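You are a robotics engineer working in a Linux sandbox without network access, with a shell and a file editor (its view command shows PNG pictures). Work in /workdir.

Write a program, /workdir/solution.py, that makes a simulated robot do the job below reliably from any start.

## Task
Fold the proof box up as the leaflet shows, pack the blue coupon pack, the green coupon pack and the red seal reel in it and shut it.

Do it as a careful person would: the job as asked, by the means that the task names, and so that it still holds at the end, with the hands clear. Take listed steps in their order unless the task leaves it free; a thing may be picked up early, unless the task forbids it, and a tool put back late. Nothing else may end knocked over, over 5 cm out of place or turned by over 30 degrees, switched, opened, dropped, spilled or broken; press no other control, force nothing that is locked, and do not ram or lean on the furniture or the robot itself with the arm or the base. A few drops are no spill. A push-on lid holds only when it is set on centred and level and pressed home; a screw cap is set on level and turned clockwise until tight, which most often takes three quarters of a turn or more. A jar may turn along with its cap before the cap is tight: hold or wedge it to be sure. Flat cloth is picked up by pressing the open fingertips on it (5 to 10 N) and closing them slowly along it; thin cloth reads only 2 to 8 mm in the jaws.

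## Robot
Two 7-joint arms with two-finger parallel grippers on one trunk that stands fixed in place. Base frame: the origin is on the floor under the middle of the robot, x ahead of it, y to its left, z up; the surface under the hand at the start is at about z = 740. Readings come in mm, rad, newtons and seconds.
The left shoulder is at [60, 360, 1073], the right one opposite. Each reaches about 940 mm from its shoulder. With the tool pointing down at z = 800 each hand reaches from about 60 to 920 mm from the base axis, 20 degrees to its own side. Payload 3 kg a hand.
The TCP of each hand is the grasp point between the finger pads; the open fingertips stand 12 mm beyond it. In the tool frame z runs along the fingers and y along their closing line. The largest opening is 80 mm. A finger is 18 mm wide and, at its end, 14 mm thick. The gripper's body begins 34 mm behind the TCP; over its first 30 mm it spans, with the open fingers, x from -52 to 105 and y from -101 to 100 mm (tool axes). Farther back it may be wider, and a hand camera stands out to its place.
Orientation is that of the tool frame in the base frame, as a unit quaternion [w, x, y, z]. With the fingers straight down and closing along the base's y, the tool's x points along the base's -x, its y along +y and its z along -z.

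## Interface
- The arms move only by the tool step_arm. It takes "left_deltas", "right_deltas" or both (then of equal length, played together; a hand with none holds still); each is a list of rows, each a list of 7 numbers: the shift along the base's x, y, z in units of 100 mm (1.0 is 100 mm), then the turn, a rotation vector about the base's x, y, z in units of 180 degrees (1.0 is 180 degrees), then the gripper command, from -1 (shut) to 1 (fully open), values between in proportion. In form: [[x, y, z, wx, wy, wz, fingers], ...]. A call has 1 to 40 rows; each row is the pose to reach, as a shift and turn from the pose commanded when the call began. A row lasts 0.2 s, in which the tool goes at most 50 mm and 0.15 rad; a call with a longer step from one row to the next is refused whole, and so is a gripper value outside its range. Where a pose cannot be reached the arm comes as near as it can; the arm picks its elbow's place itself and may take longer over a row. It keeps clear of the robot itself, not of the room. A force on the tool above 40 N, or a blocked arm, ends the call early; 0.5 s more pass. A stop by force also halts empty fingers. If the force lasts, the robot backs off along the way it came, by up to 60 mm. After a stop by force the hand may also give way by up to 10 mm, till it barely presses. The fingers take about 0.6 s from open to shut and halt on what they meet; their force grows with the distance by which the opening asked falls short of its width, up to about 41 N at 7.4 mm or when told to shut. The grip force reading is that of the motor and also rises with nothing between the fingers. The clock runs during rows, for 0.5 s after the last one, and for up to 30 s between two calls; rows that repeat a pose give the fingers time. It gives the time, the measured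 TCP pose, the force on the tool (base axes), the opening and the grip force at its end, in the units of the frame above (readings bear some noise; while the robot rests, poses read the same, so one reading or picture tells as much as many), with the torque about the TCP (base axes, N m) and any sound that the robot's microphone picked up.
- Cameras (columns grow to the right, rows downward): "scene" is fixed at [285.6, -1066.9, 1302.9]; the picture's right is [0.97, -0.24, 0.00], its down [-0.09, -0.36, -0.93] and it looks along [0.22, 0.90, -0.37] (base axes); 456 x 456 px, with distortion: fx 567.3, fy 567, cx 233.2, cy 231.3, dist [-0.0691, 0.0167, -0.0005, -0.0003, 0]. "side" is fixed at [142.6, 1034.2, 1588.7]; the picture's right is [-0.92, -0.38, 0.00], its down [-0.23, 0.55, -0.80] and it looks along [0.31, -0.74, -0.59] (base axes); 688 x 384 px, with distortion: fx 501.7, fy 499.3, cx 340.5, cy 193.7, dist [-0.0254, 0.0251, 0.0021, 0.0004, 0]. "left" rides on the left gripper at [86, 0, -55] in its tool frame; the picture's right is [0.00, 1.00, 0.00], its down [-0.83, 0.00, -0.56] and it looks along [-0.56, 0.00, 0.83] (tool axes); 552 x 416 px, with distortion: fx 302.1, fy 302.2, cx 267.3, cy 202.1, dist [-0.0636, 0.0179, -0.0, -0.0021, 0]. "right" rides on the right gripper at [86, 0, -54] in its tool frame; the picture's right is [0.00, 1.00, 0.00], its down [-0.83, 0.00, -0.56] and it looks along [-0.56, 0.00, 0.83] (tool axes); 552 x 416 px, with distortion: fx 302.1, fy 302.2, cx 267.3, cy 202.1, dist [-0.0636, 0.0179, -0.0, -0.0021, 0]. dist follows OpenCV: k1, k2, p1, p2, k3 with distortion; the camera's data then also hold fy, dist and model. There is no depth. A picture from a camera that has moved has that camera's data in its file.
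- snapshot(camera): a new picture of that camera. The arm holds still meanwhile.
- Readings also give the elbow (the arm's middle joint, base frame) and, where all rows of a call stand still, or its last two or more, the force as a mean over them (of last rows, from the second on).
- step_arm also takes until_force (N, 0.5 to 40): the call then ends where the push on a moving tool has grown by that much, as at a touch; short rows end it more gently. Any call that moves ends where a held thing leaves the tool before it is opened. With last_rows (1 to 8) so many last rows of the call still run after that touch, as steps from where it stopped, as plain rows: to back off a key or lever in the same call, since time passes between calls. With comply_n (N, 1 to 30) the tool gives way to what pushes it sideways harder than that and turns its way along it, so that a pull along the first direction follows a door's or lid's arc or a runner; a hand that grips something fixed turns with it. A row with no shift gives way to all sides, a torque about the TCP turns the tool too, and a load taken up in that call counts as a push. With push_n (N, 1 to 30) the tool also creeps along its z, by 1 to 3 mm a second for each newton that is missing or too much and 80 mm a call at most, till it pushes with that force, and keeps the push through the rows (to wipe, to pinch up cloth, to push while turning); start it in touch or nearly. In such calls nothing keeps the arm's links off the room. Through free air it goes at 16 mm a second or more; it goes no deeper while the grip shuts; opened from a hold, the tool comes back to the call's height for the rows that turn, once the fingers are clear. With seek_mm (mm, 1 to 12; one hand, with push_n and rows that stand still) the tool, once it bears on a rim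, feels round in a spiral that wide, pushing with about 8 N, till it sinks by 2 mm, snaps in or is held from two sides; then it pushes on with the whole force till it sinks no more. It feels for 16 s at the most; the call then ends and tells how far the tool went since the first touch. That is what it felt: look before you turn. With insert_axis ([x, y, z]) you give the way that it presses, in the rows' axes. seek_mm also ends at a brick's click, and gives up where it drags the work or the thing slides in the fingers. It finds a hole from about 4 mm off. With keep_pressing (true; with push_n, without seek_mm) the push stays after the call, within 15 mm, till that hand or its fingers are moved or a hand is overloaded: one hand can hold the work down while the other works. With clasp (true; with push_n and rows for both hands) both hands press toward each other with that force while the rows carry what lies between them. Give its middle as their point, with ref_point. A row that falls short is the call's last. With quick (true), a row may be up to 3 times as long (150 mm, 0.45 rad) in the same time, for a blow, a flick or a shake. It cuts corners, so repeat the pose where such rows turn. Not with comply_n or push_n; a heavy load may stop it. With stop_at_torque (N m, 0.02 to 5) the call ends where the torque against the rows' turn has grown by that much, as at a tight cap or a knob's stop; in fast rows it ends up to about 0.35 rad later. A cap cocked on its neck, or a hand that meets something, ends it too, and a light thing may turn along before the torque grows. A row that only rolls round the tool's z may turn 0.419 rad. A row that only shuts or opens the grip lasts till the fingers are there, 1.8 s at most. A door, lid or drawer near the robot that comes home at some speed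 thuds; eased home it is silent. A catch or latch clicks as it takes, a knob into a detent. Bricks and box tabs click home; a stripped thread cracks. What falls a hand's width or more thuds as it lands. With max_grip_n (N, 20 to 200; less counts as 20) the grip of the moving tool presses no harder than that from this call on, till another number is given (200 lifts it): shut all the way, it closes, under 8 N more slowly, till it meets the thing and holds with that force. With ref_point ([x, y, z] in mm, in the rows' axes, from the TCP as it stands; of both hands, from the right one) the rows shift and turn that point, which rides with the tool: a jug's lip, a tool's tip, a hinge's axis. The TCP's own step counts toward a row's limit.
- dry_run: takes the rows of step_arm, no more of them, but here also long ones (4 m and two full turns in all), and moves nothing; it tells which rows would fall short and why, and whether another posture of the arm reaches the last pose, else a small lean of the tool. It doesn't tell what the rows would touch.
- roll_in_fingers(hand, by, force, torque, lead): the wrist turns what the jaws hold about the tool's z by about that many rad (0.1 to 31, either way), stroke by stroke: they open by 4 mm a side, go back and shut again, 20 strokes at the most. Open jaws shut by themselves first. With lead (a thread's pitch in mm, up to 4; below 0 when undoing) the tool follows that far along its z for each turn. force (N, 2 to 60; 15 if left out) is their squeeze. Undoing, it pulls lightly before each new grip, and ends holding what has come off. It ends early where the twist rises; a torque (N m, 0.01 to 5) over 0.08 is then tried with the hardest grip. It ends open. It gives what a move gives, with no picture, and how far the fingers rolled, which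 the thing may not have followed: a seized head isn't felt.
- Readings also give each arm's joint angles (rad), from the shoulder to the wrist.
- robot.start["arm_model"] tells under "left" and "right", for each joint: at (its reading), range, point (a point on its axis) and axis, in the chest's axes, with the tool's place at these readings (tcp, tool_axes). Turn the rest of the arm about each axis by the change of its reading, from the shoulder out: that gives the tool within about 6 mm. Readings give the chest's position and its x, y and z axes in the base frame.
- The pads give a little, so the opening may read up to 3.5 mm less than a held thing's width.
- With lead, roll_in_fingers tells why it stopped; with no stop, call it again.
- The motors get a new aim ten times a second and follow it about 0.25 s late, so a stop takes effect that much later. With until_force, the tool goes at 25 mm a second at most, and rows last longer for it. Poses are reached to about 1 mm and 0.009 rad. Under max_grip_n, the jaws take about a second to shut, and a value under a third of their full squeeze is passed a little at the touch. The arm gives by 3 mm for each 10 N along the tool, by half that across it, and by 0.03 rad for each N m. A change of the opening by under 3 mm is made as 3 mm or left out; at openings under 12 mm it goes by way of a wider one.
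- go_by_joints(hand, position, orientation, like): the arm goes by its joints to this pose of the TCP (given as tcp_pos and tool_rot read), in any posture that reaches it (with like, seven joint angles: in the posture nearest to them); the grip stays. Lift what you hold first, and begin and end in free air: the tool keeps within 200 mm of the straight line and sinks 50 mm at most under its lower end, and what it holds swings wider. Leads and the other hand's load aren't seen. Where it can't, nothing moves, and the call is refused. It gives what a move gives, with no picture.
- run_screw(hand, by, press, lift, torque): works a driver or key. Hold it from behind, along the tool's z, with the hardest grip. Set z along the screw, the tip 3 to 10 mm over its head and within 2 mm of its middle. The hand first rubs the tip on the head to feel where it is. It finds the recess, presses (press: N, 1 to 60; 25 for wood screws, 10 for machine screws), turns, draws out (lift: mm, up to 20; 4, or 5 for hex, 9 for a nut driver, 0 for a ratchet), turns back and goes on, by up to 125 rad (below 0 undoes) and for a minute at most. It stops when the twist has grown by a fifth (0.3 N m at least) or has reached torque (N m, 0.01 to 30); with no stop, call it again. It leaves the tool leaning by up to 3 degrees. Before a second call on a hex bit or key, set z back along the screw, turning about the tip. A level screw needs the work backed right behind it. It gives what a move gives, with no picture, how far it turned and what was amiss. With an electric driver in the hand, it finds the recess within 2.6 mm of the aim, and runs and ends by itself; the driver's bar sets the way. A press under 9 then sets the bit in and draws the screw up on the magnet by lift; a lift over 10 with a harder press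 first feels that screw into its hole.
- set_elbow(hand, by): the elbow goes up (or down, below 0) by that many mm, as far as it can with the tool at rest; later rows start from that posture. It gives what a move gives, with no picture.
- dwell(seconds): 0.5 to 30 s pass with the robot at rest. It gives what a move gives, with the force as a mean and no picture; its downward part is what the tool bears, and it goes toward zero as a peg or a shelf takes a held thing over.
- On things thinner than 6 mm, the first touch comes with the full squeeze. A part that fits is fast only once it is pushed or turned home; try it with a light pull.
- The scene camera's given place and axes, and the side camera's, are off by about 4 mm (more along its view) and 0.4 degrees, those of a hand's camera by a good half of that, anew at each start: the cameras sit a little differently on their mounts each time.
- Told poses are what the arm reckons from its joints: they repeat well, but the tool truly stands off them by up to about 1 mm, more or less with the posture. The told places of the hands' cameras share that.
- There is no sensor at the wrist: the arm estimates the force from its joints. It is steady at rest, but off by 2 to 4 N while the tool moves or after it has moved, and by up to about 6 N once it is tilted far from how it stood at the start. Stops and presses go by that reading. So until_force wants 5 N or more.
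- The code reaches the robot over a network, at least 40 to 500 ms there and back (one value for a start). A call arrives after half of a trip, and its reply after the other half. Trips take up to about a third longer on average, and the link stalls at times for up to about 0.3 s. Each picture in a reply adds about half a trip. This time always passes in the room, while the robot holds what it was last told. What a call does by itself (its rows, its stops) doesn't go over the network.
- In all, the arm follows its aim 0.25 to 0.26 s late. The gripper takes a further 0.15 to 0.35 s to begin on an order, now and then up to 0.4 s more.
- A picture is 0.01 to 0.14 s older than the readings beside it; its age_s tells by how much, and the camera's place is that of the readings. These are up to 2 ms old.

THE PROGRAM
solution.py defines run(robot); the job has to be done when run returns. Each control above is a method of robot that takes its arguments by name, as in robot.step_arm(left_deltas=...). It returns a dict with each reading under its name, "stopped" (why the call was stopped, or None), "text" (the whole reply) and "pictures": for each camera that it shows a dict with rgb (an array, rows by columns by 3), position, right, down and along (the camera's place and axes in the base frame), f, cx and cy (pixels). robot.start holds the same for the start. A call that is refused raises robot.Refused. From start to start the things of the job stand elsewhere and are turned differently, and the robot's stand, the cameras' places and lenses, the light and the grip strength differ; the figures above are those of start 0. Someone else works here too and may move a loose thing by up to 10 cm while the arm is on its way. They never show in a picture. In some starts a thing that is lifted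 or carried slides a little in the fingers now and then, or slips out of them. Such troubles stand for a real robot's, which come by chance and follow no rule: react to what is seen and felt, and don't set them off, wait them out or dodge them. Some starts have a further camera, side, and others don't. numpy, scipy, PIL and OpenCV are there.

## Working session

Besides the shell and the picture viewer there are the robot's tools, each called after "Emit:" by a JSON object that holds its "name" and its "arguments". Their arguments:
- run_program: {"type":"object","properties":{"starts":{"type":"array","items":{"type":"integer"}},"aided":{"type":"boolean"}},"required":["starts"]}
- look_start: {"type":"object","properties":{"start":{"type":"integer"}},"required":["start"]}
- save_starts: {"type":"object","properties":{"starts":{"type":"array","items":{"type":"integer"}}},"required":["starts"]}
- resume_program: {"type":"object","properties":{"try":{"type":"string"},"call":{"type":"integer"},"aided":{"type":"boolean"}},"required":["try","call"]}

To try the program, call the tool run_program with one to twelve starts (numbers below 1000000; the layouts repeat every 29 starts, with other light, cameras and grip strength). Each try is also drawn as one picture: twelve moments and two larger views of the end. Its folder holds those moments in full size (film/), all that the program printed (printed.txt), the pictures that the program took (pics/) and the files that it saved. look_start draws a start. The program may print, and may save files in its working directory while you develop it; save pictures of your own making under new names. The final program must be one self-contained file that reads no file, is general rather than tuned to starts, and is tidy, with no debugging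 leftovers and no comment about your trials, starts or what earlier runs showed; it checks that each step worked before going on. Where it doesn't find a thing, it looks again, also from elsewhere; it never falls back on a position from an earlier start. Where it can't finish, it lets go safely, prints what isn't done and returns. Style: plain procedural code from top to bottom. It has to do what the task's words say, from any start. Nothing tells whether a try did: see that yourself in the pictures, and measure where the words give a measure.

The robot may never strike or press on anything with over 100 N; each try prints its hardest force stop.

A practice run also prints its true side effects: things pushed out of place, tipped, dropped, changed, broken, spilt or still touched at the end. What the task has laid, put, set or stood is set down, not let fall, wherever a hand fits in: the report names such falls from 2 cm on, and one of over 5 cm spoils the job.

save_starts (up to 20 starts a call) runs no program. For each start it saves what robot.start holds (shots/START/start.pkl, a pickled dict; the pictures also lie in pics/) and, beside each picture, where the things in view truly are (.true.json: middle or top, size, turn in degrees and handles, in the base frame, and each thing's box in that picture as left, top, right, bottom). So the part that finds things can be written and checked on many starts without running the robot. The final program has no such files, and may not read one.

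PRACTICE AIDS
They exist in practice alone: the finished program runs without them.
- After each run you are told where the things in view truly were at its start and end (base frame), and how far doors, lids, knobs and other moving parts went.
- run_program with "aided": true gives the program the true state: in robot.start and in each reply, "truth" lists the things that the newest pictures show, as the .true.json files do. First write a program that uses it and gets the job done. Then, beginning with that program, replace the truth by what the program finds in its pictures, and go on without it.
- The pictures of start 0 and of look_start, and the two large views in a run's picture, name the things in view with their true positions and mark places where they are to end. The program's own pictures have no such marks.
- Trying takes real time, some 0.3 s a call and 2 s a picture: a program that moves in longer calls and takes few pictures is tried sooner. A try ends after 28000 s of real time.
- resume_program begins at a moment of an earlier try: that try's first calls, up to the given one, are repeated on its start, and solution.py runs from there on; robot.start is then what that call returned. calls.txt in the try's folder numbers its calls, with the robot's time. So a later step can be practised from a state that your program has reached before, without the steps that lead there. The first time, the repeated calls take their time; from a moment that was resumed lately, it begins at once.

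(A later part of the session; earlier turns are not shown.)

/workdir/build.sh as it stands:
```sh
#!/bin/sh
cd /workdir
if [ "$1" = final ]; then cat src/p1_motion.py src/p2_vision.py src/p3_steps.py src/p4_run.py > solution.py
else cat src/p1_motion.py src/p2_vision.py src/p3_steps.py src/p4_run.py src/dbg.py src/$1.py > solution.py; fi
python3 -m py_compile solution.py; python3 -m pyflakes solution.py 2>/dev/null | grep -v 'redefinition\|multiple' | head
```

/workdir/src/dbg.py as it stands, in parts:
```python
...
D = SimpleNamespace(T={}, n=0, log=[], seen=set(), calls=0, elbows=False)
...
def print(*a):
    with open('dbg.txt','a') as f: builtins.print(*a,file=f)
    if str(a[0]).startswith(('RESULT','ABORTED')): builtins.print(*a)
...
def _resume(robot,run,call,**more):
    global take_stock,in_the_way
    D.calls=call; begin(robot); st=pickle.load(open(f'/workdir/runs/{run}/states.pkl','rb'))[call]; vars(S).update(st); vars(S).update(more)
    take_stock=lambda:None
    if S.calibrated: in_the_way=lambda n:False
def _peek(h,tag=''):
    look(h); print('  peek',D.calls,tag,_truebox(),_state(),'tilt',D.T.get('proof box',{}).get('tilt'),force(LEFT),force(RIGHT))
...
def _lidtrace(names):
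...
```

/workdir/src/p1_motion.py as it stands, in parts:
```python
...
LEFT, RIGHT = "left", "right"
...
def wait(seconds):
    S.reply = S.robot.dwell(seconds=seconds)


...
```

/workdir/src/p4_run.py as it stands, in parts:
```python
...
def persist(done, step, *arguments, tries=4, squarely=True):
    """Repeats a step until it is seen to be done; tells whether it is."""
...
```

```bash
cd /workdir && sed -n 1,340p src/p3_steps.py
```

```text
# ---------------------------------------------------------------- looking

def look_with_both(left_pose, right_pose):
    move({LEFT: [left_pose] * 2, RIGHT: [right_pose] * 2})
    straighten_arms()
    return [look(LEFT), look(RIGHT)]


def survey():
    """Pictures of the whole table from high up, each time from slightly different places."""
    lift_hands(240)
    ahead, aside = ((0, 0), (40, 50), (-30, 25))[S.surveys % 3]
    S.surveys += 1
    views = []
    for x, y, height, lean in ((400, 360, 430, 5), (440, 150, 430, 5), (400, 230, 450, 28)):
        views += look_with_both(*[viewpoint((x + ahead, side * (y + aside), height), 180, lean) for side in (1, -1)])
    return views


def find_box_anew(near=None):
    views = survey()
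    box = search_box(views, S.angles, near)
    if box is None and near is not None:
        box = search_box(views, S.angles)
    if box is None:
        raise Trouble("the box was not found")
    S.box = fit_box(views, box, S.angles)[0]
    return views


def lift_hands(height=130):
    """Takes both hands straight up, clear of the box."""
    if min(tip(hand)[2] for hand in (LEFT, RIGHT)) < height - 10:
        move({hand: [shifted(hand, UP * max(0, height - tip(hand)[2]))] for hand in (LEFT, RIGHT)})


def overlook():
    lift_hands()
    x, y = np.clip(from_box((-55, 85, 0))[:2], (340, -180), (530, 180))
    return look_with_both(viewpoint((x, y + 130, 310), 180, 15), viewpoint((x, y - 130, 310), 180, 15))


def may_change(*names, angles=range(0, 106, 7)):
    """Notes the creases that the next look at the box has to measure afresh."""
    S.unsure = [[{name: angle} for angle in angles] for name in names]


def locate():
    """Looks at the box and updates its pose and its creases."""
    for again in (False, True):
        if again:
            find_box_anew(S.box)
        views = overlook()
        changed = {name for choices in S.unsure for name in choices[0]}
        for choices in S.unsure:
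            S.angles.update(likeliest(views, choices))
        loose = [name for name in PANELS if (S.angles[name] or name in changed) and name not in S.fixed]
        box, angles, share = fit_box(views, S.box, S.angles, loose)
        if share > 0.7:
            S.box, S.angles, S.unsure = box, angles, []
            return views
    raise Trouble("the box does not look as it should")


def calibrate_cameras():
    """Finds how the cameras sit on the hands, from views of the flat blank from several sides."""
    views = overlook()
    for height in (270, 150):
        views += look_with_both(viewpoint(from_box((0, 350, height)), 90, 0), viewpoint(from_box((0, -200, height)), 270, 0))
    box, _, share = fit_box(views, S.box, S.angles, calibrate=True)
    if share < 0.85:
        raise Trouble("the views of the blank do not agree")
    S.box, S.calibrated = box, True
    locate()


def find_item_anew(name):
    place = search_item(survey(), name)
    if place is None:
        raise Trouble(f"the {name} was not found")
    S.places[name] = place


def sight_item(view, name):
    """The item's middle and the direction of its length, from a view from straight above; or None."""
    span = np.arange(-130, 130, 1.0)
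    points = grid(span + S.places[name][0], span + S.places[name][1], ITEM_HEIGHT)
    colour = np.nan_to_num(from_above([view], points, lambda v: colour_of(v, name)))
    patch = cv2.morphologyEx(np.uint8(colour > 0.5), cv2.MORPH_CLOSE, np.ones((5, 5), np.uint8))
    patch = cv2.morphologyEx(patch, cv2.MORPH_OPEN, np.ones((7, 7), np.uint8))
    contours = cv2.findContours(patch, cv2.RETR_EXTERNAL, cv2.CHAIN_APPROX_NONE)[0]
    contours = [contour for contour in contours if 700 < cv2.contourArea(cv2.convexHull(contour)) < 4000]
    if not contours:
        return None
    (j, i), (along, across), angle = cv2.minAreaRect(max(contours, key=cv2.contourArea))
    return points[0, 0, :2] + (i, j), 90 - angle - (90 if along > across else 0)


# ---------------------------------------------------------------- handling the items

def stand_by(hand):
    """Takes a hand out of the other one's way."""
    go(hand, on_table((430, 440 if hand == LEFT else -440, 250), tool(180), 80))


def sight_closely(hand, name):
    """Looks at the item from above until the camera is right over it. Gives the direction of its length."""
    for _ in range(3):
        heading = 0 if np.linalg.norm(from_shoulder(hand, S.places[name])) > 540 else 180
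        go(hand, *[viewpoint((*S.places[name], 210), heading, 34)] * 2)
        found = sight_item(look(hand), name)
        if found is None:
            break
        off = np.linalg.norm(found[0] - S.places[name])
        S.places[name] = found[0]
        if off < 12:
            return found[1]
    S.lost.add(name)
    raise Trouble(f"the {name} is not where it was")


def pick(name):
    """Grips the item and gives the hand that holds it."""
    if name in S.lost:
        find_item_anew(name)
        S.lost.remove(name)
    hand, item = LEFT if S.places[name][1] > 0 else RIGHT, ITEMS[name]
    lift_hands()
    stand_by(other(hand))
    length_along = sight_closely(hand, name)
    least = 65 if hand == LEFT else 115
    heading = 180 if "reel" in name else (length_along - least) % 180 + least
    x, y = from_shoulder(hand, S.places[name])
    axes = tool(heading, np.degrees(np.arctan2(-y, -x)), np.clip((np.hypot(x, y) - 770) / 3.5, 0, 25))
    on_card = np.all(abs(to_box((*S.places[name], 0))[:2] - (0, 105)) < (100, 200))
    width, low = item.width + (9 if on_card else 22), 6 + CARD * on_card + 30 * abs(axes[2, 1])

    def over(height, width):
        return on_table((*S.places[name], height), axes, width)

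    go(hand, over(110, 80), over(low + 55, 80), over(low + 55, 80))
    found = sight_item(look(hand), name)
    if found is None or np.linalg.norm(found[0] - S.places[name]) > 20:
        raise Trouble(f"the {name} has moved")
    go(hand, over(low + 40, width), over(low + 30, width), over(low + 22, width))
    if touch(hand, over(low, width), push=12, step=5):
        raise Trouble(f"the fingers did not get round the {name}")
    go(hand, *[over(low, 0)] * 4, max_grip_n=30)
    if abs(opening(hand) - item.width + 1) > 4:
        raise Trouble(f"the {name} is not in the fingers")
    S.held = (hand, name, axes)
    return hand


def set_down(place, axes, floor, carry):
    """Carries the held item with its underside `carry` above the table and sets it down."""
    hand, name, _ = S.held
    go(hand, shifted(hand, UP * (carry + 6 - tip(hand)[2])), step=25)
    go(hand, *[on_table((*place, carry + 6), axes, 0)] * 2, step=30)
    if opening(hand) < ITEMS[name].width - 6:
        raise Trouble(f"the {name} slipped out")
    go(hand, on_table((*place, min(carry + 6, floor + 58)), axes, 0), step=15)
    touch(hand, on_table((*place, floor + 2), axes, 0), step=4)
    S.places[name], S.held = np.array(place), None
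    grip(hand, ITEMS[name].width + 7, max_grip_n=200)
    go(hand, shifted(hand, UP * 110), step=25)


def box_height():
    return max((PRISMS[name] @ rotation.T + shift)[:, 2].max() for name, (rotation, shift) in fold_up(S.box, S.angles).items())


def pack(name):
    """Sets an item on its seat in the tray and notes how far off it has come to lie."""
    S.off_seat.pop(name, None)
    locate()
    hand = pick(name)
    over_lid = to_box((*S.places[name], 0))[1] > 90
    set_down(from_box((*ITEMS[name].seat, 0))[:2], tool(180 + S.box[2]), CARD, box_height() + 18 if over_lid else 68)
    length_along = sight_closely(hand, name)
    askew = 0 if "reel" in name else abs((length_along - S.box[2] + 90) % 180 - 90)
    S.off_seat[name] = max(*abs(to_box((*S.places[name], 0))[:2] - ITEMS[name].seat) / (1, 1.5), askew / 1.5)
    locate()


# ---------------------------------------------------------------- laying the blank out

WORK_Y = -114


def work_pose():
    """Where the blank is to lie: square to the robot, with room for the hands on both long sides."""
    beyond = S.clutter[:, (YS > WORK_Y - 130) & (YS < WORK_Y + 340)].any(1) & (XS > S.edge + 150)
    farthest = XS[beyond].min(initial=900) - 200
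    return np.array([max(min(max(500, S.edge + 160), farthest, 570), S.edge + 110, 400), WORK_Y, 0])


def room_around_work():
    """Each cell's distance from all that the blank and the hands will pass over."""
    way = [footprint(S.box + (S.goal - S.box) * t, 145, -195, 340) for t in np.linspace(0, 1, 9)]
    return np.min(way + [footprint(S.goal, 165, -235, 365)], axis=0)


def in_the_way(name):
    return room_around_work().flat[distance_from(S.places[name]).argmin()] < ITEMS[name].radius


def park(name):
    """Sets an item aside at the nearest free place."""
    radius, place = ITEMS[name].radius, S.places[name]
    free = cv2.distanceTransform(np.uint8(~S.clutter), cv2.DIST_L2, 5) * CELL > radius + 25
    free &= (room_around_work() > radius + 20) & (YS * place[1] > 0) & (abs(YS) < 560)
    free &= ((XS > max(S.edge + radius + 15, 300)) & (XS < 760))[:, None]
    for neighbour in ITEMS.keys() - {name}:
        free &= distance_from(S.places[neighbour]) > ITEMS[neighbour].radius + 62
    if not free.any():
        raise Trouble(f"there is no free place for the {name}")
    i, j = np.unravel_index(np.where(free, distance_from(place), np.inf).argmin(), free.shape)
    hand = pick(name)
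    set_down((XS[i], YS[j]), tool(heading_of(hand, S.aim[hand][1])), 0, 30)


def lies_well(slack=1.0):
    return np.all(abs(S.box - S.goal) < np.array([7, 15, 3]) * slack)


def slide_box():
    """Slides the box to its place with a fingertip of each hand pressed lightly on it.

    A hand that moves away from the robot leans ahead, so that its fingers trail and do not dig in.
    """
    spots = np.array([(x, y, CARD) for y in range(-150, 291, 20) for x in (0, -50, 50)], float)
    if box_height() > 15:
        spots = spots[(spots[:, 0] == 0) & (spots[:, 1] > 25)]
    spots = spots[from_box(spots)[:, 0] > max(S.edge + 30, 300)]
    rights, lefts = (spots[np.linalg.norm(from_shoulder(hand, from_box(spots)), axis=1) < 760] for hand in (RIGHT, LEFT))
    pairs = [(abs(b[1] - a[1] - 360) + abs(a[1] + b[1] - 140) / 4 + abs(a[0]) + abs(b[0]), tuple(a), tuple(b))
             for a in rights for b in lefts if from_box(b)[1] - from_box(a)[1] > 130 and b[1] - a[1] > 255]
    if not pairs:
        raise Trouble("the box is out of reach")
    spots = dict(zip((RIGHT, LEFT), min(pairs)[1:]))

    leans = {hand: 15 * (from_box(spot, S.goal)[0] > from_box(spot)[0]) for hand, spot in spots.items()}
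    corners = {hand: (-9 if leans[hand] else 0, 0, 12) for hand in spots}

    def over(hand, box, height):
        return on_table(from_box((*spots[hand][:2], height), box), tool(180, 0, leans[hand]), 0, corners[hand])

    move({hand: [over(hand, S.box, 130), over(hand, S.box, 16)] for hand in spots})
    move({hand: [over(hand, S.box, 7)] for hand in spots}, step=4)
    for hand in spots:
        if not touch(hand, over(hand, S.box, -3)):
            raise Trouble("the box was not felt")
    way = [S.box + (S.goal - S.box) * t for t in np.linspace(0, 1.1, 7)]
    move({hand: [over(hand, box, tip(hand, corners[hand])[2]) for box in way[:1] * 3 + way] for hand in spots}, step=4, push_n=9)
    S.box = S.goal.copy()
    move({hand: [shifted(hand, UP * 17)] for hand in spots}, step=6)
    for hand in spots:
        resync(hand)
    locate()


# ---------------------------------------------------------------- folding

def hold(hand, x, y, heading, lean_to, lean, width=80, top=CARD):
    """Pins the box to the table with the fingertips."""
    axes = tool(heading, lean_to, lean)
    at = (9 * np.round(toward(heading) @ toward(lean_to)), 0, 12)
    go(hand, on_box((x, y, top + 77), axes, width, at), on_box((x, y, top + 11), axes, width, at))
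    go(hand, on_box((x, y, top + 4), axes, width, at), step=4)
    if not touch(hand, on_box((x, y, top - 6), axes, width, at)):
        raise Trouble("the box was not felt")
    press(hand)


def pry(hand, holder, hinge, out, length, heading, raised=0, push=10, width=46, gap=7):
    """Gets a finger under the edge of a panel that lies flat on the table.

    One finger pushes against the edge and lifts it by friction; the hand then rolls and turns so
    that the other finger takes over lower down. Gives a function for that finger's poses:
    out from the hinge, up, how far the hand has come square again (0 to 1), and its lean.
    """
    normal, along = toward(out), toward(out + 90)
    upright = tool(heading, out, 0.5)
    half, lift, spring = width / 2 + 14, 7.5, push / 1.8
    first = (-9 * np.sign(toward(heading) @ normal), half * np.sign(upright[:, 1] @ along), 12)
    second = (first[0], -first[1], 12)
    skew, drop = np.degrees(2.5 / half), lift - 1.2

    def pose(finger, radius, height, yaw, roll, lean=0):
        axes = turn(along, lean) @ turn(normal, np.degrees(roll / (2 * half))) @ turn(UP, yaw) @ upright
        point = (*hinge, 0) + normal * radius + UP * height + along * (half if finger is first else -half)
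        return on_box(point, axes, width, finger)

    def lifting(radius, height, roll=-1):
        return pose(first, radius, height, skew, roll)

    def under(outward, height, square, lean):
        rest = 1 - square
        return pose(second, outward + (slack - spring) * rest, floor + height, -skew * rest, drop * rest, lean)

    go(hand, lifting(length + gap, 45), lifting(length + gap, 12))
    go(hand, lifting(length + gap, 4), step=4)
    on_the_table = touch(hand, lifting(length + gap, -5))
    floor = tip(hand, first)[2] + 0.4
    if not on_the_table and raised < 12:
        go(hand, lifting(length + gap, 14), lifting(length - 18, 14), lifting(length - 18, 7), step=8)
        touch(hand, lifting(length - 18, -1))
        floor = tip(hand, first)[2] + 0.4 - CARD
        go(hand, lifting(length - 18, 12), lifting(length + gap, 12), lifting(length + gap, 4), step=8)
    go(hand, lifting(length + gap - 1, floor))
    idle = force(hand)
    press(holder)
    if raised >= 12:
        floor, slack = max(floor, 0), spring - 4
        return under
    radius = length - 3
    for tries_left in (3, 2, 1, 0):
        go(hand, lifting(radius, floor), step=2)
        missing = push - (force(hand) - idle) @ turn(UP, S.box[2]) @ normal
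        if missing < 1.5 or not tries_left:
            break
        radius -= min(3.5, missing / 1.8)
    if missing > push - 2:
        raise Trouble("the panel's edge was not felt")
    slack = radius + spring - length
    for height in (2, 4.5, lift):
        radius = slack + np.sqrt((length - spring) ** 2 - (0.85 * height) ** 2)
        go(hand, lifting(radius, floor + height, height - 1.2), step=2)
    go(hand, pose(first, radius, floor + lift, skew / 2, drop), pose(first, radius, floor + lift, 0, drop))
    go(hand, pose(second, radius, floor + 1.2, -skew / 2, drop), pose(second, radius, floor + 1.2, -skew, drop))
    return under


def raising(under, length, angle, lean=0):
    """The pose of a finger that bears a pried panel at this angle."""
    cos, sin = cos_sin(angle)
    square = np.clip((angle - 25) / 45, 0, 1)
```

```bash
cd /workdir && sed -n 340,649p src/p3_steps.py
```

```text
    square = np.clip((angle - 25) / 45, 0, 1)
    overlap = 5.3 + 4.2 * square
    back_cos, back_sin = cos_sin(max(angle, 90 - lean))
    return under(length * cos + 1.5 * sin - overlap * back_cos,
                 length * sin - overlap * back_sin + 1.5 * max(0, -cos), square, lean)


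def fold(name, hand, holder, hinge, length, heading, most, lean=28, seconds=6):
    """Folds a panel up and on to the angle `most`, from which it springs back to stand."""
    may_change(name)
    raised = S.angles[name]
    under = pry(hand, holder, hinge, PANELS[name][2], length, heading, raised)
    for angle in np.degrees(6.5 / length) + np.array([4, 9, 15, 22]):
        if angle > raised - 10:
            go(hand, raising(under, length, angle), step=3)
    angles = [40, 48, 56, 64, 72, 81, 90, *np.linspace(100, most, 9)]
    way = [raising(under, length, angle, np.interp(angle, [32, 64, 90, 130], [0, 0.65, 0.85, 1]) * lean) for angle in angles]
    go(hand, *[pose for angle, pose in zip(angles, way) if angle > raised - 10], step=8)
    wait(seconds)
    go(hand, *way[-2:5:-1], under(length * 0.6, length * 0.8, 1, 20), under(length * 0.6 + 15, 80, 1, 20), step=12)
    let_up(holder)


def fold_lengthwise(name, x, y, length, most, seconds):
    """Folds a side or a wing; the hands stand one behind the other and lean apart."""
    sign = 1 if name.startswith("far") else -1
    far = LEFT if from_box((0, y, 0))[1] > 0 else RIGHT
    hand, holder = (far, other(far)) if sign > 0 else (other(far), far)
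    out = 90 - 90 * sign
    aside = {LEFT: 130, RIGHT: -130}
    ready = {hand: (sign * (x + length + 5), 60, tool(180, out, 12)), holder: (-sign * 50, 80, tool(180, out + 180, 20))}
    move({h: [on_box((at, y + aside[h], 130), axes, 60), on_box((at, y + aside[h] / 2, 80), axes, 60), on_box((at, y, z), axes, 60)]
          for h, (at, z, axes) in ready.items()})
    hold(holder, -sign * 40, y, 180, out + 180, 20)
    fold(name, hand, holder, (sign * x, y), length, 180, most, seconds=seconds)
    move({h: [shifted(h, UP * (85 - tip(h)[2])), shifted(h, (0, aside[h], 130 - tip(h)[2]))] for h in aside})
    locate()


SIDES = ("near side", "far side")
WINGS = ("near wing", "far wing")


def fold_side(name):
    fold_lengthwise(name, 91.5, 0, 48, 154, 10)


def fold_wing(name):
    fold_lengthwise(name, 87, 228, 40, 158, 6)


def turn_ear_in(sign_x, sign_y):
    """Pushes an ear in with the shut fingers, then squeezes it against its side so that it stays."""
    most = 152 if sign_y > 0 else 143

    def pose(inward, onward, width, height=32):
        lean = np.clip(-inward / 2, 0, 15) if sign_x < 0 else 0
        return on_box((sign_x * (91.5 - inward), sign_y * (83 + onward), height), tool(270, 0, lean), width)

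    def face(angle, radius):
        cos, sin = cos_sin(angle)
        return radius * sin - 1.5 * cos, radius * cos + 1.5 * sin + 9

    go(RIGHT, pose(-38, 42, 0, 90), pose(-38, 42, 0, 54))
    go(RIGHT, pose(-38, 42, 0), step=12)
    way = [pose(-27, 42, 0)] + [pose(face(angle, 34)[0] - 14, face(angle, 34)[1], 0) for angle in range(0, 91, 15)]
    go(RIGHT, *way, pose(10, 11.5, 0))
    grip(RIGHT, 70)
    way = []
    for angle, radius, gap in ((100, 43, 25), (110, 41, 18), (120, 39, 12), (128, 38, 8), (136, 38, 5),
                               (143, 38, 3), (min(149, most), 38, 2), (most, 38, 1.5)):
        inward, onward = face(angle, radius)
        middle, width = (inward - gap) / 2, inward + gap
        way.append(pose(middle, onward, width))
    go(RIGHT, *way, way[-1], way[-1])
    wait(3)
    go(RIGHT, *[pose(middle, onward, width + 12)] * 2,
       *[pose(middle + 20 * t, onward, width + 12 + (68 - width) * t) for t in (0.25, 0.5, 0.75, 1, 1, 1)])
    go(RIGHT, shifted(RIGHT, UP * 58))


EARS = {"near back ear": (-1, 1), "far back ear": (1, 1), "far front ear": (1, -1), "near front ear": (-1, -1)}


def ears_out():
    return [name for name in EARS if S.angles[name] < 50]


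def fold_ears():
    move({LEFT: [on_box((0, 285, 130), tool(90, 90, 20), 80)], RIGHT: [on_box((-60, -30, 130), tool(270), 0)]})
    hold(LEFT, 0, 280, 90, 90, 20)
    may_change(*ears_out(), angles=(0, 15, 40, 90))
    S.fixed.update(EARS)
    for name in ears_out():
        turn_ear_in(*EARS[name])
        S.angles[name] = 90
    let_up(LEFT)
    locate()


FRONT = ("front wall", "wall top", "inner wall")


def raise_front():
    """Lifts the front wall and what hangs on it off the table."""
    move({LEFT: [on_box((0, 100, 130), tool(180), 0)], RIGHT: [on_box((0, -210, 130), tool(270), 80)]})
    hold(LEFT, 0, 30, 180, 90, 8, width=0)
    may_change("front wall")
    under = pry(RIGHT, LEFT, (0, -86.5), 270, 103.8, 270, push=8, width=80)
    for angle in (5.5, 8, 12, 17):
        go(RIGHT, raising(under, 103.8, angle), step=3)
    go(RIGHT, *[raising(under, 103.8 - angle / 15, angle) for angle in range(24, 61, 6)], step=8)
    go(RIGHT, shifted(RIGHT, (0, -64, 5)), step=10)
    let_up(LEFT)
    locate()


def roll_front():
    """Stands the front wall up, turns its top over the ears and latches the inner wall's tabs."""
    move({LEFT: [on_box((0, 215, 130), tool(90, 90, 20), 80)], RIGHT: [on_box((0, -220, 130), tool(180), 0)]})
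    hold(LEFT, 0, 200, 90, 90, 20)
    may_change(*FRONT)

    def pose(y, height, width, lean=0):
        return on_box((0, y, height), tool(180, 270, lean), width, (0, width / 2, 12))

    def face(angle, radius):
        cos, sin = cos_sin(angle)
        cos_half, sin_half = cos_sin(angle / 2)
        return -86.5 + 6.8 * sin_half + radius * sin - 1.5 * cos, 49.5 + 6.8 * cos_half + radius * cos + 1.5 * sin

    go(RIGHT, pose(-220, 110, 0, 15), pose(-220, 25, 0, 15))
    go(RIGHT, pose(-215, 10, 0, 15), step=8)
    way = []
    for angle in range(10, 91, 8):
        cos, sin = cos_sin(angle)
        way.append(pose(-100.5 - 100 * cos - 1.5 * sin, max(10, 100 * sin - 13), 0, 15 * min(1, (90 - angle) / 30)))
    go(RIGHT, *way)
    way = [face(angle, 32 + angle / 8) for angle in range(10, 91, 10)]
    go(RIGHT, *[pose(y - 14, height, 0) for y, height in way])
    go(RIGHT, *[pose(*face(90, 31), width) for width in (15, 30, 45, 56, 56, 56, 56)])
    way = []
    for angle, gap, radius in ((100, 16, 32), (110, 12, 33), (120, 8, 34), (130, 5, 35),
                               (140, 3, 37), (148, 2, 39), (154, 2, 41), (158, 2, 42)):
        y, height = face(angle, radius)
        way.append(pose(y, height, y + 88 + gap))
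    for _ in range(8):
        if not go(RIGHT, *way, until_force=16, step=4):
            break
        passed = sum(position[2] > measured(RIGHT)[0][2] for position, _, _ in way)
        way = way[max(0, passed - 1):]
        go(RIGHT, shifted(RIGHT, UP * 3))
    let_up(LEFT)
    go(RIGHT, pose(-57, 12, 33), pose(-57, 8.5, 33), pose(-57, 8.5, 33), step=2)
    go(RIGHT, *[pose(width - 89, 8.5, width) for width in (28, 28, 23, 23, 18, 18, 14, 14)])
    for _ in range(6):
        if not latched():
            with suppress(Trouble):
                latch()
    grip(RIGHT, 80)
    rise(RIGHT, 75)
    S.angles.update(dict.fromkeys(FRONT, 90))
    if latched():
        S.angles.update(dict.fromkeys(SIDES, 89.5))
        S.fixed.update(FRONT + SIDES)
        may_change()
    locate()


def latch():
    """The jaws bring the tabs to their slots and hold them there lightly while the palm presses them home."""
    go(RIGHT, *[on_box((0, -83, 9.5), tool(180), 16)] * 2, max_grip_n=200)
    grip(RIGHT, 0)
    grip(RIGHT, 0, max_grip_n=20)
    touch(RIGHT, shifted(RIGHT, -UP * 18), push=28)
    grip(RIGHT, 13, max_grip_n=200)
    touch(RIGHT, shifted(RIGHT, -UP * 12), push=22)


def latched():
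    """Each of the inner wall's two tabs clicks as it takes."""
    return S.clicks >= 2


LID_STATES = [{"back wall": wall, "lid": lid} for wall, lid in
              ((2, 4), (12, 6), (25, 12), (40, 25), (10, 45), (50, 45), (65, 55), (85, 35), (85, 60), (90, 75), (90, 90))]


def hold_tray():
    height = max(130, box_height() + 30)
    move({LEFT: [on_box((0, 340, height), tool(90), 46)], RIGHT: [on_box((0, -115, height), tool(270, 270, 40), 80)]})
    hold(RIGHT, 0, -85, 270, 270, 40, top=51)
    S.unsure = [LID_STATES]


def bearing(under, length, angle, overlap):
    """The pose of the finger that bears the lid at this angle, `overlap` in from the lid's end."""
    wall_cos, wall_sin = cos_sin(np.interp(angle, [0, 30, 90, 130, 180], [0, 18, 64, 88, 90]))
    cos, sin = cos_sin(angle)
    lean = np.interp(angle, [2, 8, 14, 20, 90, 130, 150, 180], [0, 10, 30, 45, 45, 30, 15, 8])
    back_cos, back_sin = cos_sin(max(angle, 90 - lean))
    return under(48 * wall_cos + length * cos + 1.5 * sin - overlap * back_cos,
                 1 + 48 * wall_sin + length * sin - 1.5 * cos - overlap * back_sin,
                 np.clip((angle - 18) / 12, 0, 1), lean)


def start_lid(length, gap):
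    """Gets the fingers under the lid's end and raises it a little. Gives a function for their poses."""
    def under(outward, height, _square, lean):
        return on_box((0, 86.5 + outward, height), tool(90, 90, lean), 46, (-9, 0, 12))

    wall, lid = np.radians([S.angles["back wall"], S.angles["lid"]])
    if 48 * np.sin(wall) + length * np.sin(wall + lid) > 18 or wall + lid > 1:
        go(LEFT, under(length + 80, 80, 1, 25), under(length + 80, 22, 1, 25))
        go(LEFT, under(length + 70, 11, 1, 25), under(length + 43, 11, 1, 25), step=8)
        go(LEFT, *[bearing(under, length, angle, 18) for angle in (14, 17, 20, 25, 30)], step=10)
    else:
        under = pry(LEFT, RIGHT, (0, 86.5), 90, 48 + length, 90, push=6.5, gap=gap)
        for angle in (4, 7, 10):
            go(LEFT, bearing(under, length, angle, 5.5), step=5)
        go(LEFT, *[bearing(under, length, angle, 5.5) for angle in (12, 14, 17, 20)],
           bearing(under, length, 25, 12), bearing(under, length, 30, 18), step=10)
    return lambda angle, overlap: bearing(under, length, angle, overlap)


def lid_lies_back():
    return abs(S.angles["back wall"]) + abs(S.angles["lid"]) < 20


def lay_lid_back(first=85, rim=218):
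    """Presses the lid down on the table again, along an arc that begins `rim` away from the box's back crease."""
    way = [np.multiply(cos_sin(angle), np.interp(angle, [10, 85], [193, rim])) + (86.5, 3) for angle in range(first, 9, -15)]
    go(LEFT, on_box((0, 360, 275), tool(90), 80), on_box((0, way[0][0], 275), tool(90), 80))
    go(LEFT, *[on_box((0, y, height), tool(90), 80) for y, height in way], on_box((0, 275, 12), tool(90), 80), step=25)
    touch(LEFT, on_box((0, 275, -3), tool(90), 80), push=10)
    wait(4)
    rise(LEFT, 60)
    let_up(RIGHT)
    S.angles.update(LID_STATES[0])
    locate()


def reopen():
    """A lid that has sprung up is laid back, since from there its wings would catch on the ears."""
    hold_tray()
    lay_lid_back(130 if S.angles["back wall"] + S.angles["lid"] > 105 else 115, 202)


def fold_back_wall():
    """Stands the back wall up by swinging the lid."""
    hold_tray()
    if not S.wall_folded:
        bear = start_lid(202, 7)
        way = [bear(angle, 22) for angle in range(40, 121, 10)]
        go(LEFT, *way, step=25)
        S.wall_folded = likeliest([look(RIGHT)], LID_STATES)["back wall"] > 45
        go(LEFT, *way[::-1], on_box((0, 360, 130), tool(90, 90, 30), 46), step=30)
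    lay_lid_back()


def fold_flap():
    """The flap is left a little open, so that it springs against the front wall and keeps the lid shut."""
    move({LEFT: [on_box((0, 355, 130), tool(90), 46)], RIGHT: [on_box((0, 170, 130), tool(270, 270, 15), 80)]})
    hold(RIGHT, 0, 200, 270, 270, 15)
    fold("flap", LEFT, RIGHT, (0, 297.7), 38.8, 90, 120, lean=22)
    locate()


def shut():
    """Swings the lid over with one hand, while the other steers the flap in behind the front wall."""
    hold_tray()
    bear = start_lid(164, 28)

    def lid_at(*angles):
        return [bear(angle, np.interp(angle, [60, 130, 164], [18, 85, 100])) for angle in angles]

    def before_flap(y, height):
        return on_box((0, y, height), tool(270, 270, 40), 80, (-9, 0, 12))

    go(LEFT, *lid_at(*range(40, 131, 10)), step=25)
    let_up(RIGHT)
    S.unsure.append([{"flap": angle} for angle in (25, 45, 65, 90)])
    go(RIGHT, before_flap(-135, 90))
    go(LEFT, *lid_at(140, 150, 157), step=6)
    for y, angle in ((-66, 164), (-60, 163), (-54, 165)):
        go(LEFT, *lid_at(angle), step=3)
        go(RIGHT, before_flap(-110, 90), before_flap(-90, 88), before_flap(-83, 78), before_flap(-81, 68),
           before_flap(y, 68), step=4)
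        move({LEFT: lid_at(168, 171, 171), RIGHT: [before_flap(y - 3, 66), before_flap(y - 9, 66)]}, step=1.5)
        if tip(LEFT, (-9, 0, 12))[2] < 65.5:
            break
        go(LEFT, *lid_at(160), step=3)
        go(RIGHT, before_flap(-135, 72))
    else:
        raise Trouble("the flap does not go in")
    move({LEFT: lid_at(174, 174), RIGHT: [before_flap(y - 22, 68), before_flap(-135, 90)]}, step=4)
    go(LEFT, *lid_at(180), step=2)
    press_lid()


def press_lid():
    touch(LEFT, shifted(LEFT, -UP * 14), push=20)
    wait(10)
    let_up(LEFT)
    S.angles.update(LID_STATES[-1], flap=90)
    locate()


def is_shut():
    return S.angles["back wall"] + S.angles["lid"] > 173
```

```bash
cd /workdir && cat src/p4_run.py src/dbg.py src/t2.py src/t3.py src/t4.py
```

```text
# ---------------------------------------------------------------- the job

def let_go():
    """After a trouble: puts back what a hand still holds, and draws the fingers out and up."""
    for hand in (LEFT, RIGHT):
        resync(hand)
    if S.held:
        hand, name, axes = S.held
        S.lost.add(name)
        if opening(hand) > ITEMS[name].width - 6:
            with suppress(Trouble):
                set_down(S.places[name], axes, 0, max(tip(hand)[2], 30))
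        if S.held and opening(hand) > ITEMS[name].width - 6:
            with suppress(Trouble):
                touch(hand, shifted(hand, UP * (4 - tip(hand)[2])), step=4)
        S.held = None
    for hand in (LEFT, RIGHT):
        with suppress(Trouble):
            grip(hand, min(80, opening(hand) + 10), max_grip_n=200)
            if tip(hand)[2] < 200:
                position, axes, width = S.aim[hand]
                go(hand, (position - 45 * axes[:, 2], axes, width), step=10)
        resync(hand)
    with suppress(Trouble):
        lift_hands(240)


def persist(done, step, *arguments, tries=4, squarely=True):
    """Repeats a step until it is seen to be done; tells whether it is."""
    for _ in range(tries):
        try:
            if S.troubled:
                locate()
                S.troubled = False
            if done():
                return True
            if squarely and not lies_well(1.5):
                for _ in range(3):
                    if not lies_well():
                        slide_box()
            step(*arguments)
        except Trouble as trouble:
            print(f"{' '.join((step.__name__, *arguments)).replace('_', ' ')}: {trouble}")
            let_go()
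            S.troubled = True
    with suppress(Trouble):
        if S.troubled:
            locate()
            S.troubled = False
    return not S.troubled and done()


def begin(robot):
    S.robot, S.reply, S.mirror = robot, robot.start, np.ones(3)
    S.aim = {hand: (*measured(hand), min(80, opening(hand))) for hand in (LEFT, RIGHT)}
    S.mount, S.grey = {LEFT: np.zeros(6), RIGHT: np.zeros(6)}, {}
    S.box, S.angles, S.fixed, S.unsure = np.zeros(3), dict.fromkeys(PANELS, 0.0), set(), []
    S.places, S.lost, S.off_seat, S.held = {}, set(), {}, None
    S.clicks, S.surveys = 0, 0
    S.troubled = S.calibrated = S.wall_folded = False


def take_stock():
    """Finds the blank, the items, the table's edge and what else stands about."""
    views = find_box_anew()
    if abs(S.box[2]) > 90:
        set_mirror(-S.mirror[1])
        views = find_box_anew()
    S.box = fit_box(views, S.box, S.angles, calibrate=True)[0]
    S.places = {name: search_item(views, name) for name in ITEMS}
    for name in ITEMS:
        if S.places[name] is None:
            find_item_anew(name)
    S.edge = table_edge(views)
    S.clutter = clutter(views)
    S.goal = work_pose()
    locate()


def do_the_job():
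    """Gives what could not be done, or None."""
    for tries_left in (2, 1, 0):
        try:
            take_stock()
            break
        except Trouble as trouble:
            if not tries_left:
                return f"{trouble}; nothing is folded or packed"
    for name in ITEMS:
        persist(lambda: not in_the_way(name), park, name, squarely=False)
    persist(lies_well, slide_box, tries=5, squarely=False)
    persist(lambda: S.calibrated, calibrate_cameras, tries=2)

    for name in SIDES:
        if not persist(lambda: S.angles[name] > 80, fold_side, name):
            return f"the {name} is not up; the box is not folded, packed or shut"
    if not persist(lambda: not ears_out(), fold_ears):
        return "the ears are not in; the box is not folded, packed or shut"
    if not persist(lambda: S.angles["front wall"] > 9, raise_front):
        return "the front wall is not up; the box is not folded, packed or shut"
    if not persist(latched, roll_front, tries=3) and S.angles["front wall"] < 84:
        return "the front wall is not latched; the box is not folded, packed or shut"
    persist(lambda: S.wall_folded and lid_lies_back(), fold_back_wall, tries=3)
    for name in WINGS:
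        if not persist(lambda: S.angles[name] > 82, fold_wing, name):
            return f"the lid's {name} is not folded; the box is not packed or shut"
    if not persist(lambda: S.angles["flap"] > 55, fold_flap, squarely=False):
        return "the lid's flap is not folded; the box is not packed or shut"

    for name in ITEMS:
        persist(lambda: S.off_seat.get(name, np.inf) < 5, pack, name, squarely=False)
        if S.off_seat.get(name, np.inf) > 20:
            return f"the {name} is not in the box; the box is not shut"
    if not persist(is_shut, shut, tries=3, squarely=False):
        return "the lid is not shut"
    return None if latched() else "the front wall's tabs were not heard to latch"


def run(robot):
    begin(robot)
    left_undone = do_the_job()
    with suppress(Trouble):
        lift_hands(200)
    print(f"Not done: {left_undone}." if left_undone else "The box is folded, packed and shut.")

# ---------------------------------------------------------------- DEBUG (not part of the final file)
import pickle, traceback, sys
np.set_printoptions(suppress=True, precision=1, linewidth=150)
D = SimpleNamespace(T={}, n=0, log=[], seen=set(), calls=0, elbows=False)
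import builtins
def print(*a):
    with open('dbg.txt','a') as f: builtins.print(*a,file=f)
    if str(a[0]).startswith(('RESULT','ABORTED')): builtins.print(*a)
def _caller():
    names=[f.name for f in traceback.extract_stack() if f.filename==__file__ and not f.name.startswith('_') and f.name not in('run','move','go','touch','step_arm','snapshot','dwell','<module>','<lambda>','<listcomp>','<dictcomp>','attempt','call','look','look_with_both','overlook')]
    return '/'.join(names[-3:])
def elbow_swing(hand):
    shoulder = np.array(S.robot.start["arm_model"][arm(hand)]["point"][0]) + S.reply["chest position"]
    reach = np.cross(np.array(S.reply[arm(hand) + "_tcp_pos"]) - shoulder, UP)
    return abs((S.reply[arm(hand) + "_elbow"] - shoulder) @ reach) / np.linalg.norm(reach)
class _Proxy:
    def __init__(s, robot): s.r=robot; s.start=dict(robot.start); s.start.setdefault('arm_model',{'left':{'point':[[60,360,0]]},'right':{'point':[[60,-360,0]]}}); s.Refused=robot.Refused; s._note(robot.start)
    def _note(s, r):
        if r.get('truth'):
            D.seen=set()
            for t in r['truth']:
                n=t['name'].replace('proof box ',''); D.T[n]=t; D.seen.add(n)
    def __getattr__(s, name):
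        def call(**kw):
            r=getattr(s.r,name)(**kw); s._note(r); D.calls+=1
            if name=='snapshot':
                D.n+=1
                pic={k:v for k,v in r['pictures'][kw['camera']].items() if k!='rgb'}
                D.log.append(dict(call=D.calls,cam=kw['camera'],pic=pic,truth=r.get('truth'),who=_caller(),mirror=S.mirror[1],box=np.array(S.box),angles=dict(getattr(S,'angles',{})),
                                  reply={k:v for k,v in S.reply.items() if k not in('pictures','truth','text','arm_model')}))
                pickle.dump(D.log,open('log.pkl','wb'))
            elif name=='step_arm':
                extra=[l for l in r['text'].split('\n') if not l.startswith(('time','left_','right_','chest','stopped','left joints','right joints','stops so far','truth'))]
                bad='out of reach' in r['text'] or (r['stopped'] and 'as much' not in r['stopped'])
                if bad or any('thud' in l or 'click' in l for l in extra):
                    print(f"  #{D.calls} [{r['time']:.0f}] {_caller()}", (r['stopped'] or '')[:100], *[l[:160] for l in extra], *[(h[0],np.array(r[h+'_tcp_pos']).round().tolist(),r[h+'_force']) for h in ('left','right') if h+'_deltas' in kw])
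            if name=='go_by_joints': print(f'  #{D.calls} go_by_joints',kw['hand'],r['stopped'] or '')
            if D.elbows and name!='snapshot' and name!='dry_run' and 'left_elbow' in r:
                S.reply=r
                for h in (LEFT,RIGHT):
                    e=elbow_swing(h)
                    if abs(e-D.sw.get(h,0))>70: print(f'  #{D.calls} {_caller()} {name} {h} elbow swing {e:.0f}',r[arm(h)+'_joint angles']); D.sw[h]=e
            return r
        return call
_PIV={'right side':(91.5,0),'left side':(-91.5,0),'front wall':(0,-86.5),'back wall':(0,86.5)}
def _truebox():
    T={n:D.T[n] for n in D.seen}; m=S.mirror[1]
    P=[(0,0)] if 'proof box' in T else []; Q=[T['proof box']['centre'][:2]] if P else []
    for n in _PIV:
        if n in T: P.append(_PIV[n]); Q.append(T[n]['pivot'][:2])
    if 'lid' in T and abs(T.get('back wall',{'now':9})['now'])<3: P.append((0,134.5)); Q.append(T['lid']['pivot'][:2])
    if 'lid flap' in T and abs(T['lid flap']['pivot'][2]-741.5)<8: P.append((0,297.7)); Q.append(T['lid flap']['pivot'][:2])
    if len(P)<3: return None
    P=np.array(P,float)@[1,1j]; Q=np.array(Q,float)@[1,1j]
    e=np.sum((Q-Q.mean())*np.conj(P-P.mean())); e/=abs(e); o=Q.mean()-e*P.mean(); yaw=np.degrees(np.angle(e))
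    if m<0: yaw=(180-yaw+180)%360-180
    return np.array([o.real,o.imag*m,yaw])
def _state():
    return ' '.join((''.join(x[0] for x in k.split()) if k!='lid' else k)+'=%d'%round(t['now']) for k,t in sorted(D.T.items()) if 'now' in t and k in D.seen and abs(t['now'])>0.6)
_begin=begin
def begin(robot):
    P=_Proxy(robot)
    if 'left_tcp_pos' not in P.start: P.start.update({k:v for k,v in robot.dwell(seconds=0.5).items() if k!='pictures'}); D.calls+=1
    _begin(P)
_locate=locate
def locate():
    try: v=_locate()
    finally:
        t=_truebox(); ab=lambda k:(''.join(x[0] for x in k.split()) if k not in('lid','flap') else k)
        tr={k:x for k,x in (y.split('=') for y in _state().split())}; new=' '.join(f'{k}={x}' for k,x in tr.items() if abs(int(x)-int(D.tr.get(k,0)))>1); D.tr.update(tr)
        print(f'#{D.calls} {_caller().replace("/locate","").replace("do_the_job/","").replace("persist/","")}:',S.box,'err',(S.box-t) if t is not None else '','|',' '.join('%s=%d'%(ab(k),round(a)) for k,a in S.angles.items() if a and k not in S.fixed),'| TRUE',new)
        D.states[D.calls]=pickle.loads(pickle.dumps({k:v for k,v in vars(S).items() if k not in('robot','reply')})); pickle.dump(D.states,open('states.pkl','wb'))
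    return v
D.states={}; D.sw={}; D.tr={}
_sight_closely=sight_closely
def sight_closely(hand,name):
    r=_sight_closely(hand,name); t=D.T.get(name)
    print(f'  #{D.calls} sight {name[:4]}',S.places[name],round(r),'err',(S.places[name]-np.array(t['centre'][:2])*S.mirror[:2],round(t['centre'][2]),round((r-t['yaw']*S.mirror[1]+90)%180-90) if 'yaw' in t else '') if t else '')
    return r
_let_go=let_go
def let_go():
    e=sys.exc_info()[1]
    print('  TROUBLE',D.calls,[(f.name,f.lineno) for f in traceback.extract_tb(e.__traceback__)][1:] if e else ''); S.robot.r.snapshot(camera='scene'); D.calls+=1
    D.troubles+=1
    if D.troubles>D.max_troubles: raise SystemExit
    _let_go()
D.troubles=0; D.max_troubles=3
_take_stock=take_stock
def take_stock():
    _take_stock(); print('stock: goal',S.goal,'edge',S.edge,{k[:4]:v.round().tolist() for k,v in S.places.items()})
def _resume(robot,run,call,**more):
    global take_stock,in_the_way
    D.calls=call; begin(robot); st=pickle.load(open(f'/workdir/runs/{run}/states.pkl','rb'))[call]; vars(S).update(st); vars(S).update(more)
    take_stock=lambda:None
    if S.calibrated: in_the_way=lambda n:False
def _peek(h,tag=''):
    look(h); print('  peek',D.calls,tag,_truebox(),_state(),'tilt',D.T.get('proof box',{}).get('tilt'),force(LEFT),force(RIGHT))
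def _fine(h,tag=''):
    look(h); T=D.T; print('  fine',D.calls,tag,' '.join('%s=%.1f'%(''.join(x[0] for x in k.split()),t['now']) for k,t in sorted(T.items()) if 'now' in t and k in D.seen and abs(t['now'])>3),'| tip',tip(other(h)),'w',opening(other(h)),S.reply[arm(other(h))+'_grip_force'],force(other(h)),'clicks',S.clicks)
def _job():
    try: print('RESULT',do_the_job()); lift_hands(200)
    except SystemExit: print('ABORTED')
def _trace(hand,eye,names,scene=False):
    """peek after each move of `hand` made inside the named functions"""
    global move
    inner=move
    def traced(ways,**kw):
        r=inner(ways,**kw)
        st=[f for f in traceback.extract_stack() if f.name in names]
        if st and list(ways)==[hand] and sum(f.name=='traced' for f in traceback.extract_stack())==1:
            _fine(eye,f'L{st[-1].lineno} {"STOP" if r else ""}')
            if scene: S.robot.r.snapshot(camera='scene'); D.calls+=1
        return r
    move=traced
def _lidtrace(names):
    global move
    inner=move
    def traced(ways,**kw):
        try: r=inner(ways,**kw)
        finally:
            st=[f for f in traceback.extract_stack() if f.name in names]
            if st and sum(f.name=='traced' for f in traceback.extract_stack())==1 and not any(f.name in('start_lid','hold_tray','locate') for f in traceback.extract_stack()):
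                S.robot.snapshot(camera='scene'); T=D.T; m=S.mirror
                g=lambda n:(round(T[n]['now'],1) if n in D.seen else None)
                pv=lambda n:(to_box((np.array(T[n]['pivot'])-UP*740)*m)[1:] if n in D.seen else None)
                print(f'  {D.calls} L{st[-1].lineno}',list(ways)[0][0],'bw',g('back wall'),'lid',g('lid'),'lf',g('lid flap'),'fwY',pv('front wall'),'flaphinge',pv('lid flap'),'L',tip(LEFT,(-9,0,12))[1:],force(LEFT)[1:],'R',tip(RIGHT,(-9,0,12))[1:],force(RIGHT)[1:])
        return r
    move=traced
def run(robot):
    begin(robot); _job()
def _half():
    hold_tray()
    bear = start_lid(164, 28)
    def lid_at(*angles):
        return [bear(angle, np.interp(angle, [60, 130, 162], [18, 85, 100])) for angle in angles]
    go(LEFT, *lid_at(*range(40, 131, 10)), step=25)
    S.unsure.append([{"flap": angle} for angle in (25, 45, 65, 90)])
    let_up(RIGHT); go(RIGHT,on_box((0, -135, 90), tool(270, 270, 40), 80, (-9, 0, 12)))
    go(LEFT, *lid_at(140, 150, 157,165), step=6); touch(LEFT,*lid_at(180),push=11)
    raise Trouble('test')
def run(robot):
    _resume(robot,'074_start27',501)
    persist(is_shut,_half,tries=1,squarely=False)
    persist(lid_lies_back,reopen,squarely=False)
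    _lidtrace(['shut','press_lid'])
    print('RESULT',persist(is_shut, shut, tries=1, squarely=False))
    for _ in range(2): wait(30); _peek(RIGHT,str(D.T['lid']['now']))
import re
def dry(ways):
    n=max(map(len,ways.values()))
    r=S.robot.dry_run(**{h+'_deltas':[row_for(h,p) for p in w+w[-1:]*(n-len(w))] for h,w in ways.items()})
    return r['text']
def run(robot):
    begin(robot)
    for x0 in (400,500,570):
        S.box=np.array([x0,0,0.]); move({LEFT:[viewpoint((x0-55,130,310),180,15)],RIGHT:[viewpoint((x0-55,-130,310),180,15)]})
        for sign in (-1,1):
            out=90-90*sign; res=[]
            for y,m in ((90,20),(114,0),(114,20),(135,0),(135,20)):
                hand,holder=(LEFT,RIGHT) if sign>0 else (RIGHT,LEFT); aside={LEFT:130,RIGHT:-130}
                H=tool(180,out+180,20); at=(9*sign,0,12); d={RIGHT:m,LEFT:0}
                hw=[on_box((-sign*50+d[holder],y+aside[holder],130),H,60),on_box((-sign*50+d[holder],y,80),H,60),on_box((-sign*40+d[holder],y,3),H,60,at)]
                f=lambda X,z,l,dy=0: on_box((sign*X+d[hand],y+dy,z),tool(180,out,l),46)
                fw=[f(132,130,12,aside[hand]),f(132,60,12),f(132,60,12),f(143,45,0),f(143,0,0),f(130,17,0),f(118,24,9),f(110,28,18),f(97,36,24),f(66,18,28),f(120,32,20),f(135,80,20)]
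                t=dry({hand:fw,holder:hw})
                mm=re.findall(r'row (\d+): ([^;]*); short by ([\d.]+)',t)
                res.append((y,m,sorted({(int(a),b[-9:],round(float(c))) for a,b,c in mm})[:3] if mm else ('ok' if 'short' not in t else t[:200])))
            print(x0,sign,res)
```

```bash
cd /workdir && cp src/t3.py src/t3_reopen.py && cat > src/t3.py <<'EOF'
def run(robot):
    _resume(robot,'074_start27',501)
    _lidtrace(['shut','press_lid'])
    print('RESULT',persist(is_shut, shut, tries=1, squarely=False))
    for _ in range(2): wait(30); _peek(RIGHT,str(D.T['lid']['now']))
EOF
./build.sh t3; ls runs | tail -5
```

```text
079_start27
080_start27
081_start27
082_start27
083_start27
```

Emit:
{"name": "resume_program", "arguments": {"try": "runs/074_start27", "call": 501, "aided": true}}

```text
start 27: the program ran to its end; ended at 1020 s after 73 calls; force stops 0; side effects: none; picture: runs/084_start27/film.png
truly, at the start (base frame, mm): proof box middle [614.0, -26.0, 741.0], turned 50.0 degrees; blue coupon pack middle [736.0, 325.0, 750.0], turned -136.0 degrees; proof box inside top [612.0, -25.0, 743.0], turned 50.0 degrees; green coupon pack middle [519.0, 465.0, 750.0], turned 172.0 degrees; red seal reel middle [598.0, -354.0, 751.0], turned 96.0 degrees; proof box left side middle [539.0, -115.0, 741.0], turned to 0.0 degrees (shut 90.0, open 0.0); proof box left front ear middle [626.0, -187.0, 741.0], turned to -0.0 degrees (shut 90.0, open 0.0); proof box left back ear middle [455.0, -44.0, 741.0], turned to 0.0 degrees (shut 90.0, open 0.0); proof box front wall middle [699.0, -98.0, 741.0], turned to -0.0 degrees (shut 90.0, open 0.0); proof box wall top middle [720.0, -115.0, 741.0], turned to -0.0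 degrees (shut 90.0, open 0.0); proof box inner wall middle [740.0, -133.0, 741.0], turned to 0.0 degrees (shut 90.0, open 0.0); proof box right lid wing middle [513.0, 195.0, 741.0], turned to 0.0 degrees (shut 90.0, open 0.0); proof box back wall middle [529.0, 45.0, 741.0], turned to -0.0 degrees (shut 90.0, open 0.0); proof box right back ear middle [603.0, 133.0, 741.0], turned to 0.0 degrees (shut 90.0, open 0.0); proof box right side middle [688.0, 62.0, 741.0], turned to 0.0 degrees (shut 90.0, open 0.0); proof box right front ear middle [774.0, -10.0, 741.0], turned to -0.0 degrees (shut 90.0, open 0.0)
truly, at the end (base frame, mm): proof box middle [567.0, -99.0, 741.0], turned 1.0 degrees; blue coupon pack middle [592.0, -53.0, 753.0], turned -178.0 degrees; proof box inside top [567.0, -97.0, 743.0], turned 1.0 degrees; green coupon pack middle [593.0, -124.0, 753.0], turned -179.0 degrees; red seal reel middle [514.0, -100.0, 754.0], turned 97.0 degrees; proof box wall top middle [568.0, -183.0, 790.0], turned to 89.6 degrees (shut 90.0, open 0.0); proof box lid middle [567.0, -92.0, 786.0], turned to 94.2 degrees (shut 90.0, open 0.0); proof box inner wall middle [568.0, -179.0, 766.0], turned to 89.6 degrees (shut 90.0, open 0.0); proof box front wall middle [568.0, -186.0, 766.0], turned to 89.4 degrees (shut 90.0, open 0.0); proof box lid flap middle [568.0, -174.0, 763.0], turned to 85.5 degrees (shut 90.0, open 0.0); proof box right lid wing middle [654.0, -93.0, 767.0], turned to 88.8 degrees (shut 90.0, open 0.0); proof box right side middle [659.0, -98.0, 766.0], turned to 89.6 degrees (shut 90.0, open 0.0); proof box back wall middle [566.0, -12.0, 766.0], turned to 88.1 degrees (shut 90.0, open 0.0); proof box left lid wing middle [479.0, -96.0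, 767.0], turned to 88.2 degrees (shut 90.0, open 0.0); proof box left side middle [475.0, -101.0, 766.0], turned to 89.6 degrees (shut 90.0, open 0.0); proof box right back ear middle [630.0, -15.0, 766.0], turned to 89.4 degrees (shut 90.0, open 0.0)
truly, parts that move: proof box left side turns from 90 (shut) to 0 (open) degrees: 0 at the start, 0 to 89.6 on the way, 89.6 at the end; proof box left front ear turns from 90 (shut) to 0 (open) degrees: -0 at the start, -0 to -0 on the way, -0 at the end; proof box left back ear turns from 90 (shut) to 0 (open) degrees: 0 at the start, 0 to 90.1 on the way, 89.4 at the end; proof box front wall turns from 90 (shut) to 0 (open) degrees: -0 at the start, -0 to 90.2 on the way, 89.4 at the end; proof box wall top turns from 90 (shut) to 0 (open) degrees: -0 at the start, -0 to 90.1 on the way, 89.6 at the end; proof box inner wall turns from 90 (shut) to 0 (open) degrees: 0 at the start, 0 to 89.6 on the way, 89.6 at the end; proof box right lid wing turns from 90 (shut) to 0 (open) degrees: 0 at the start, 0 to 89.5 on the way, 88.8 at the end; proof box back wall turns from 90 (shut) to 0 (open) degrees: -0 at the start, -0 to 90.5 on the way, 88.1 at the end
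RESULT True
```

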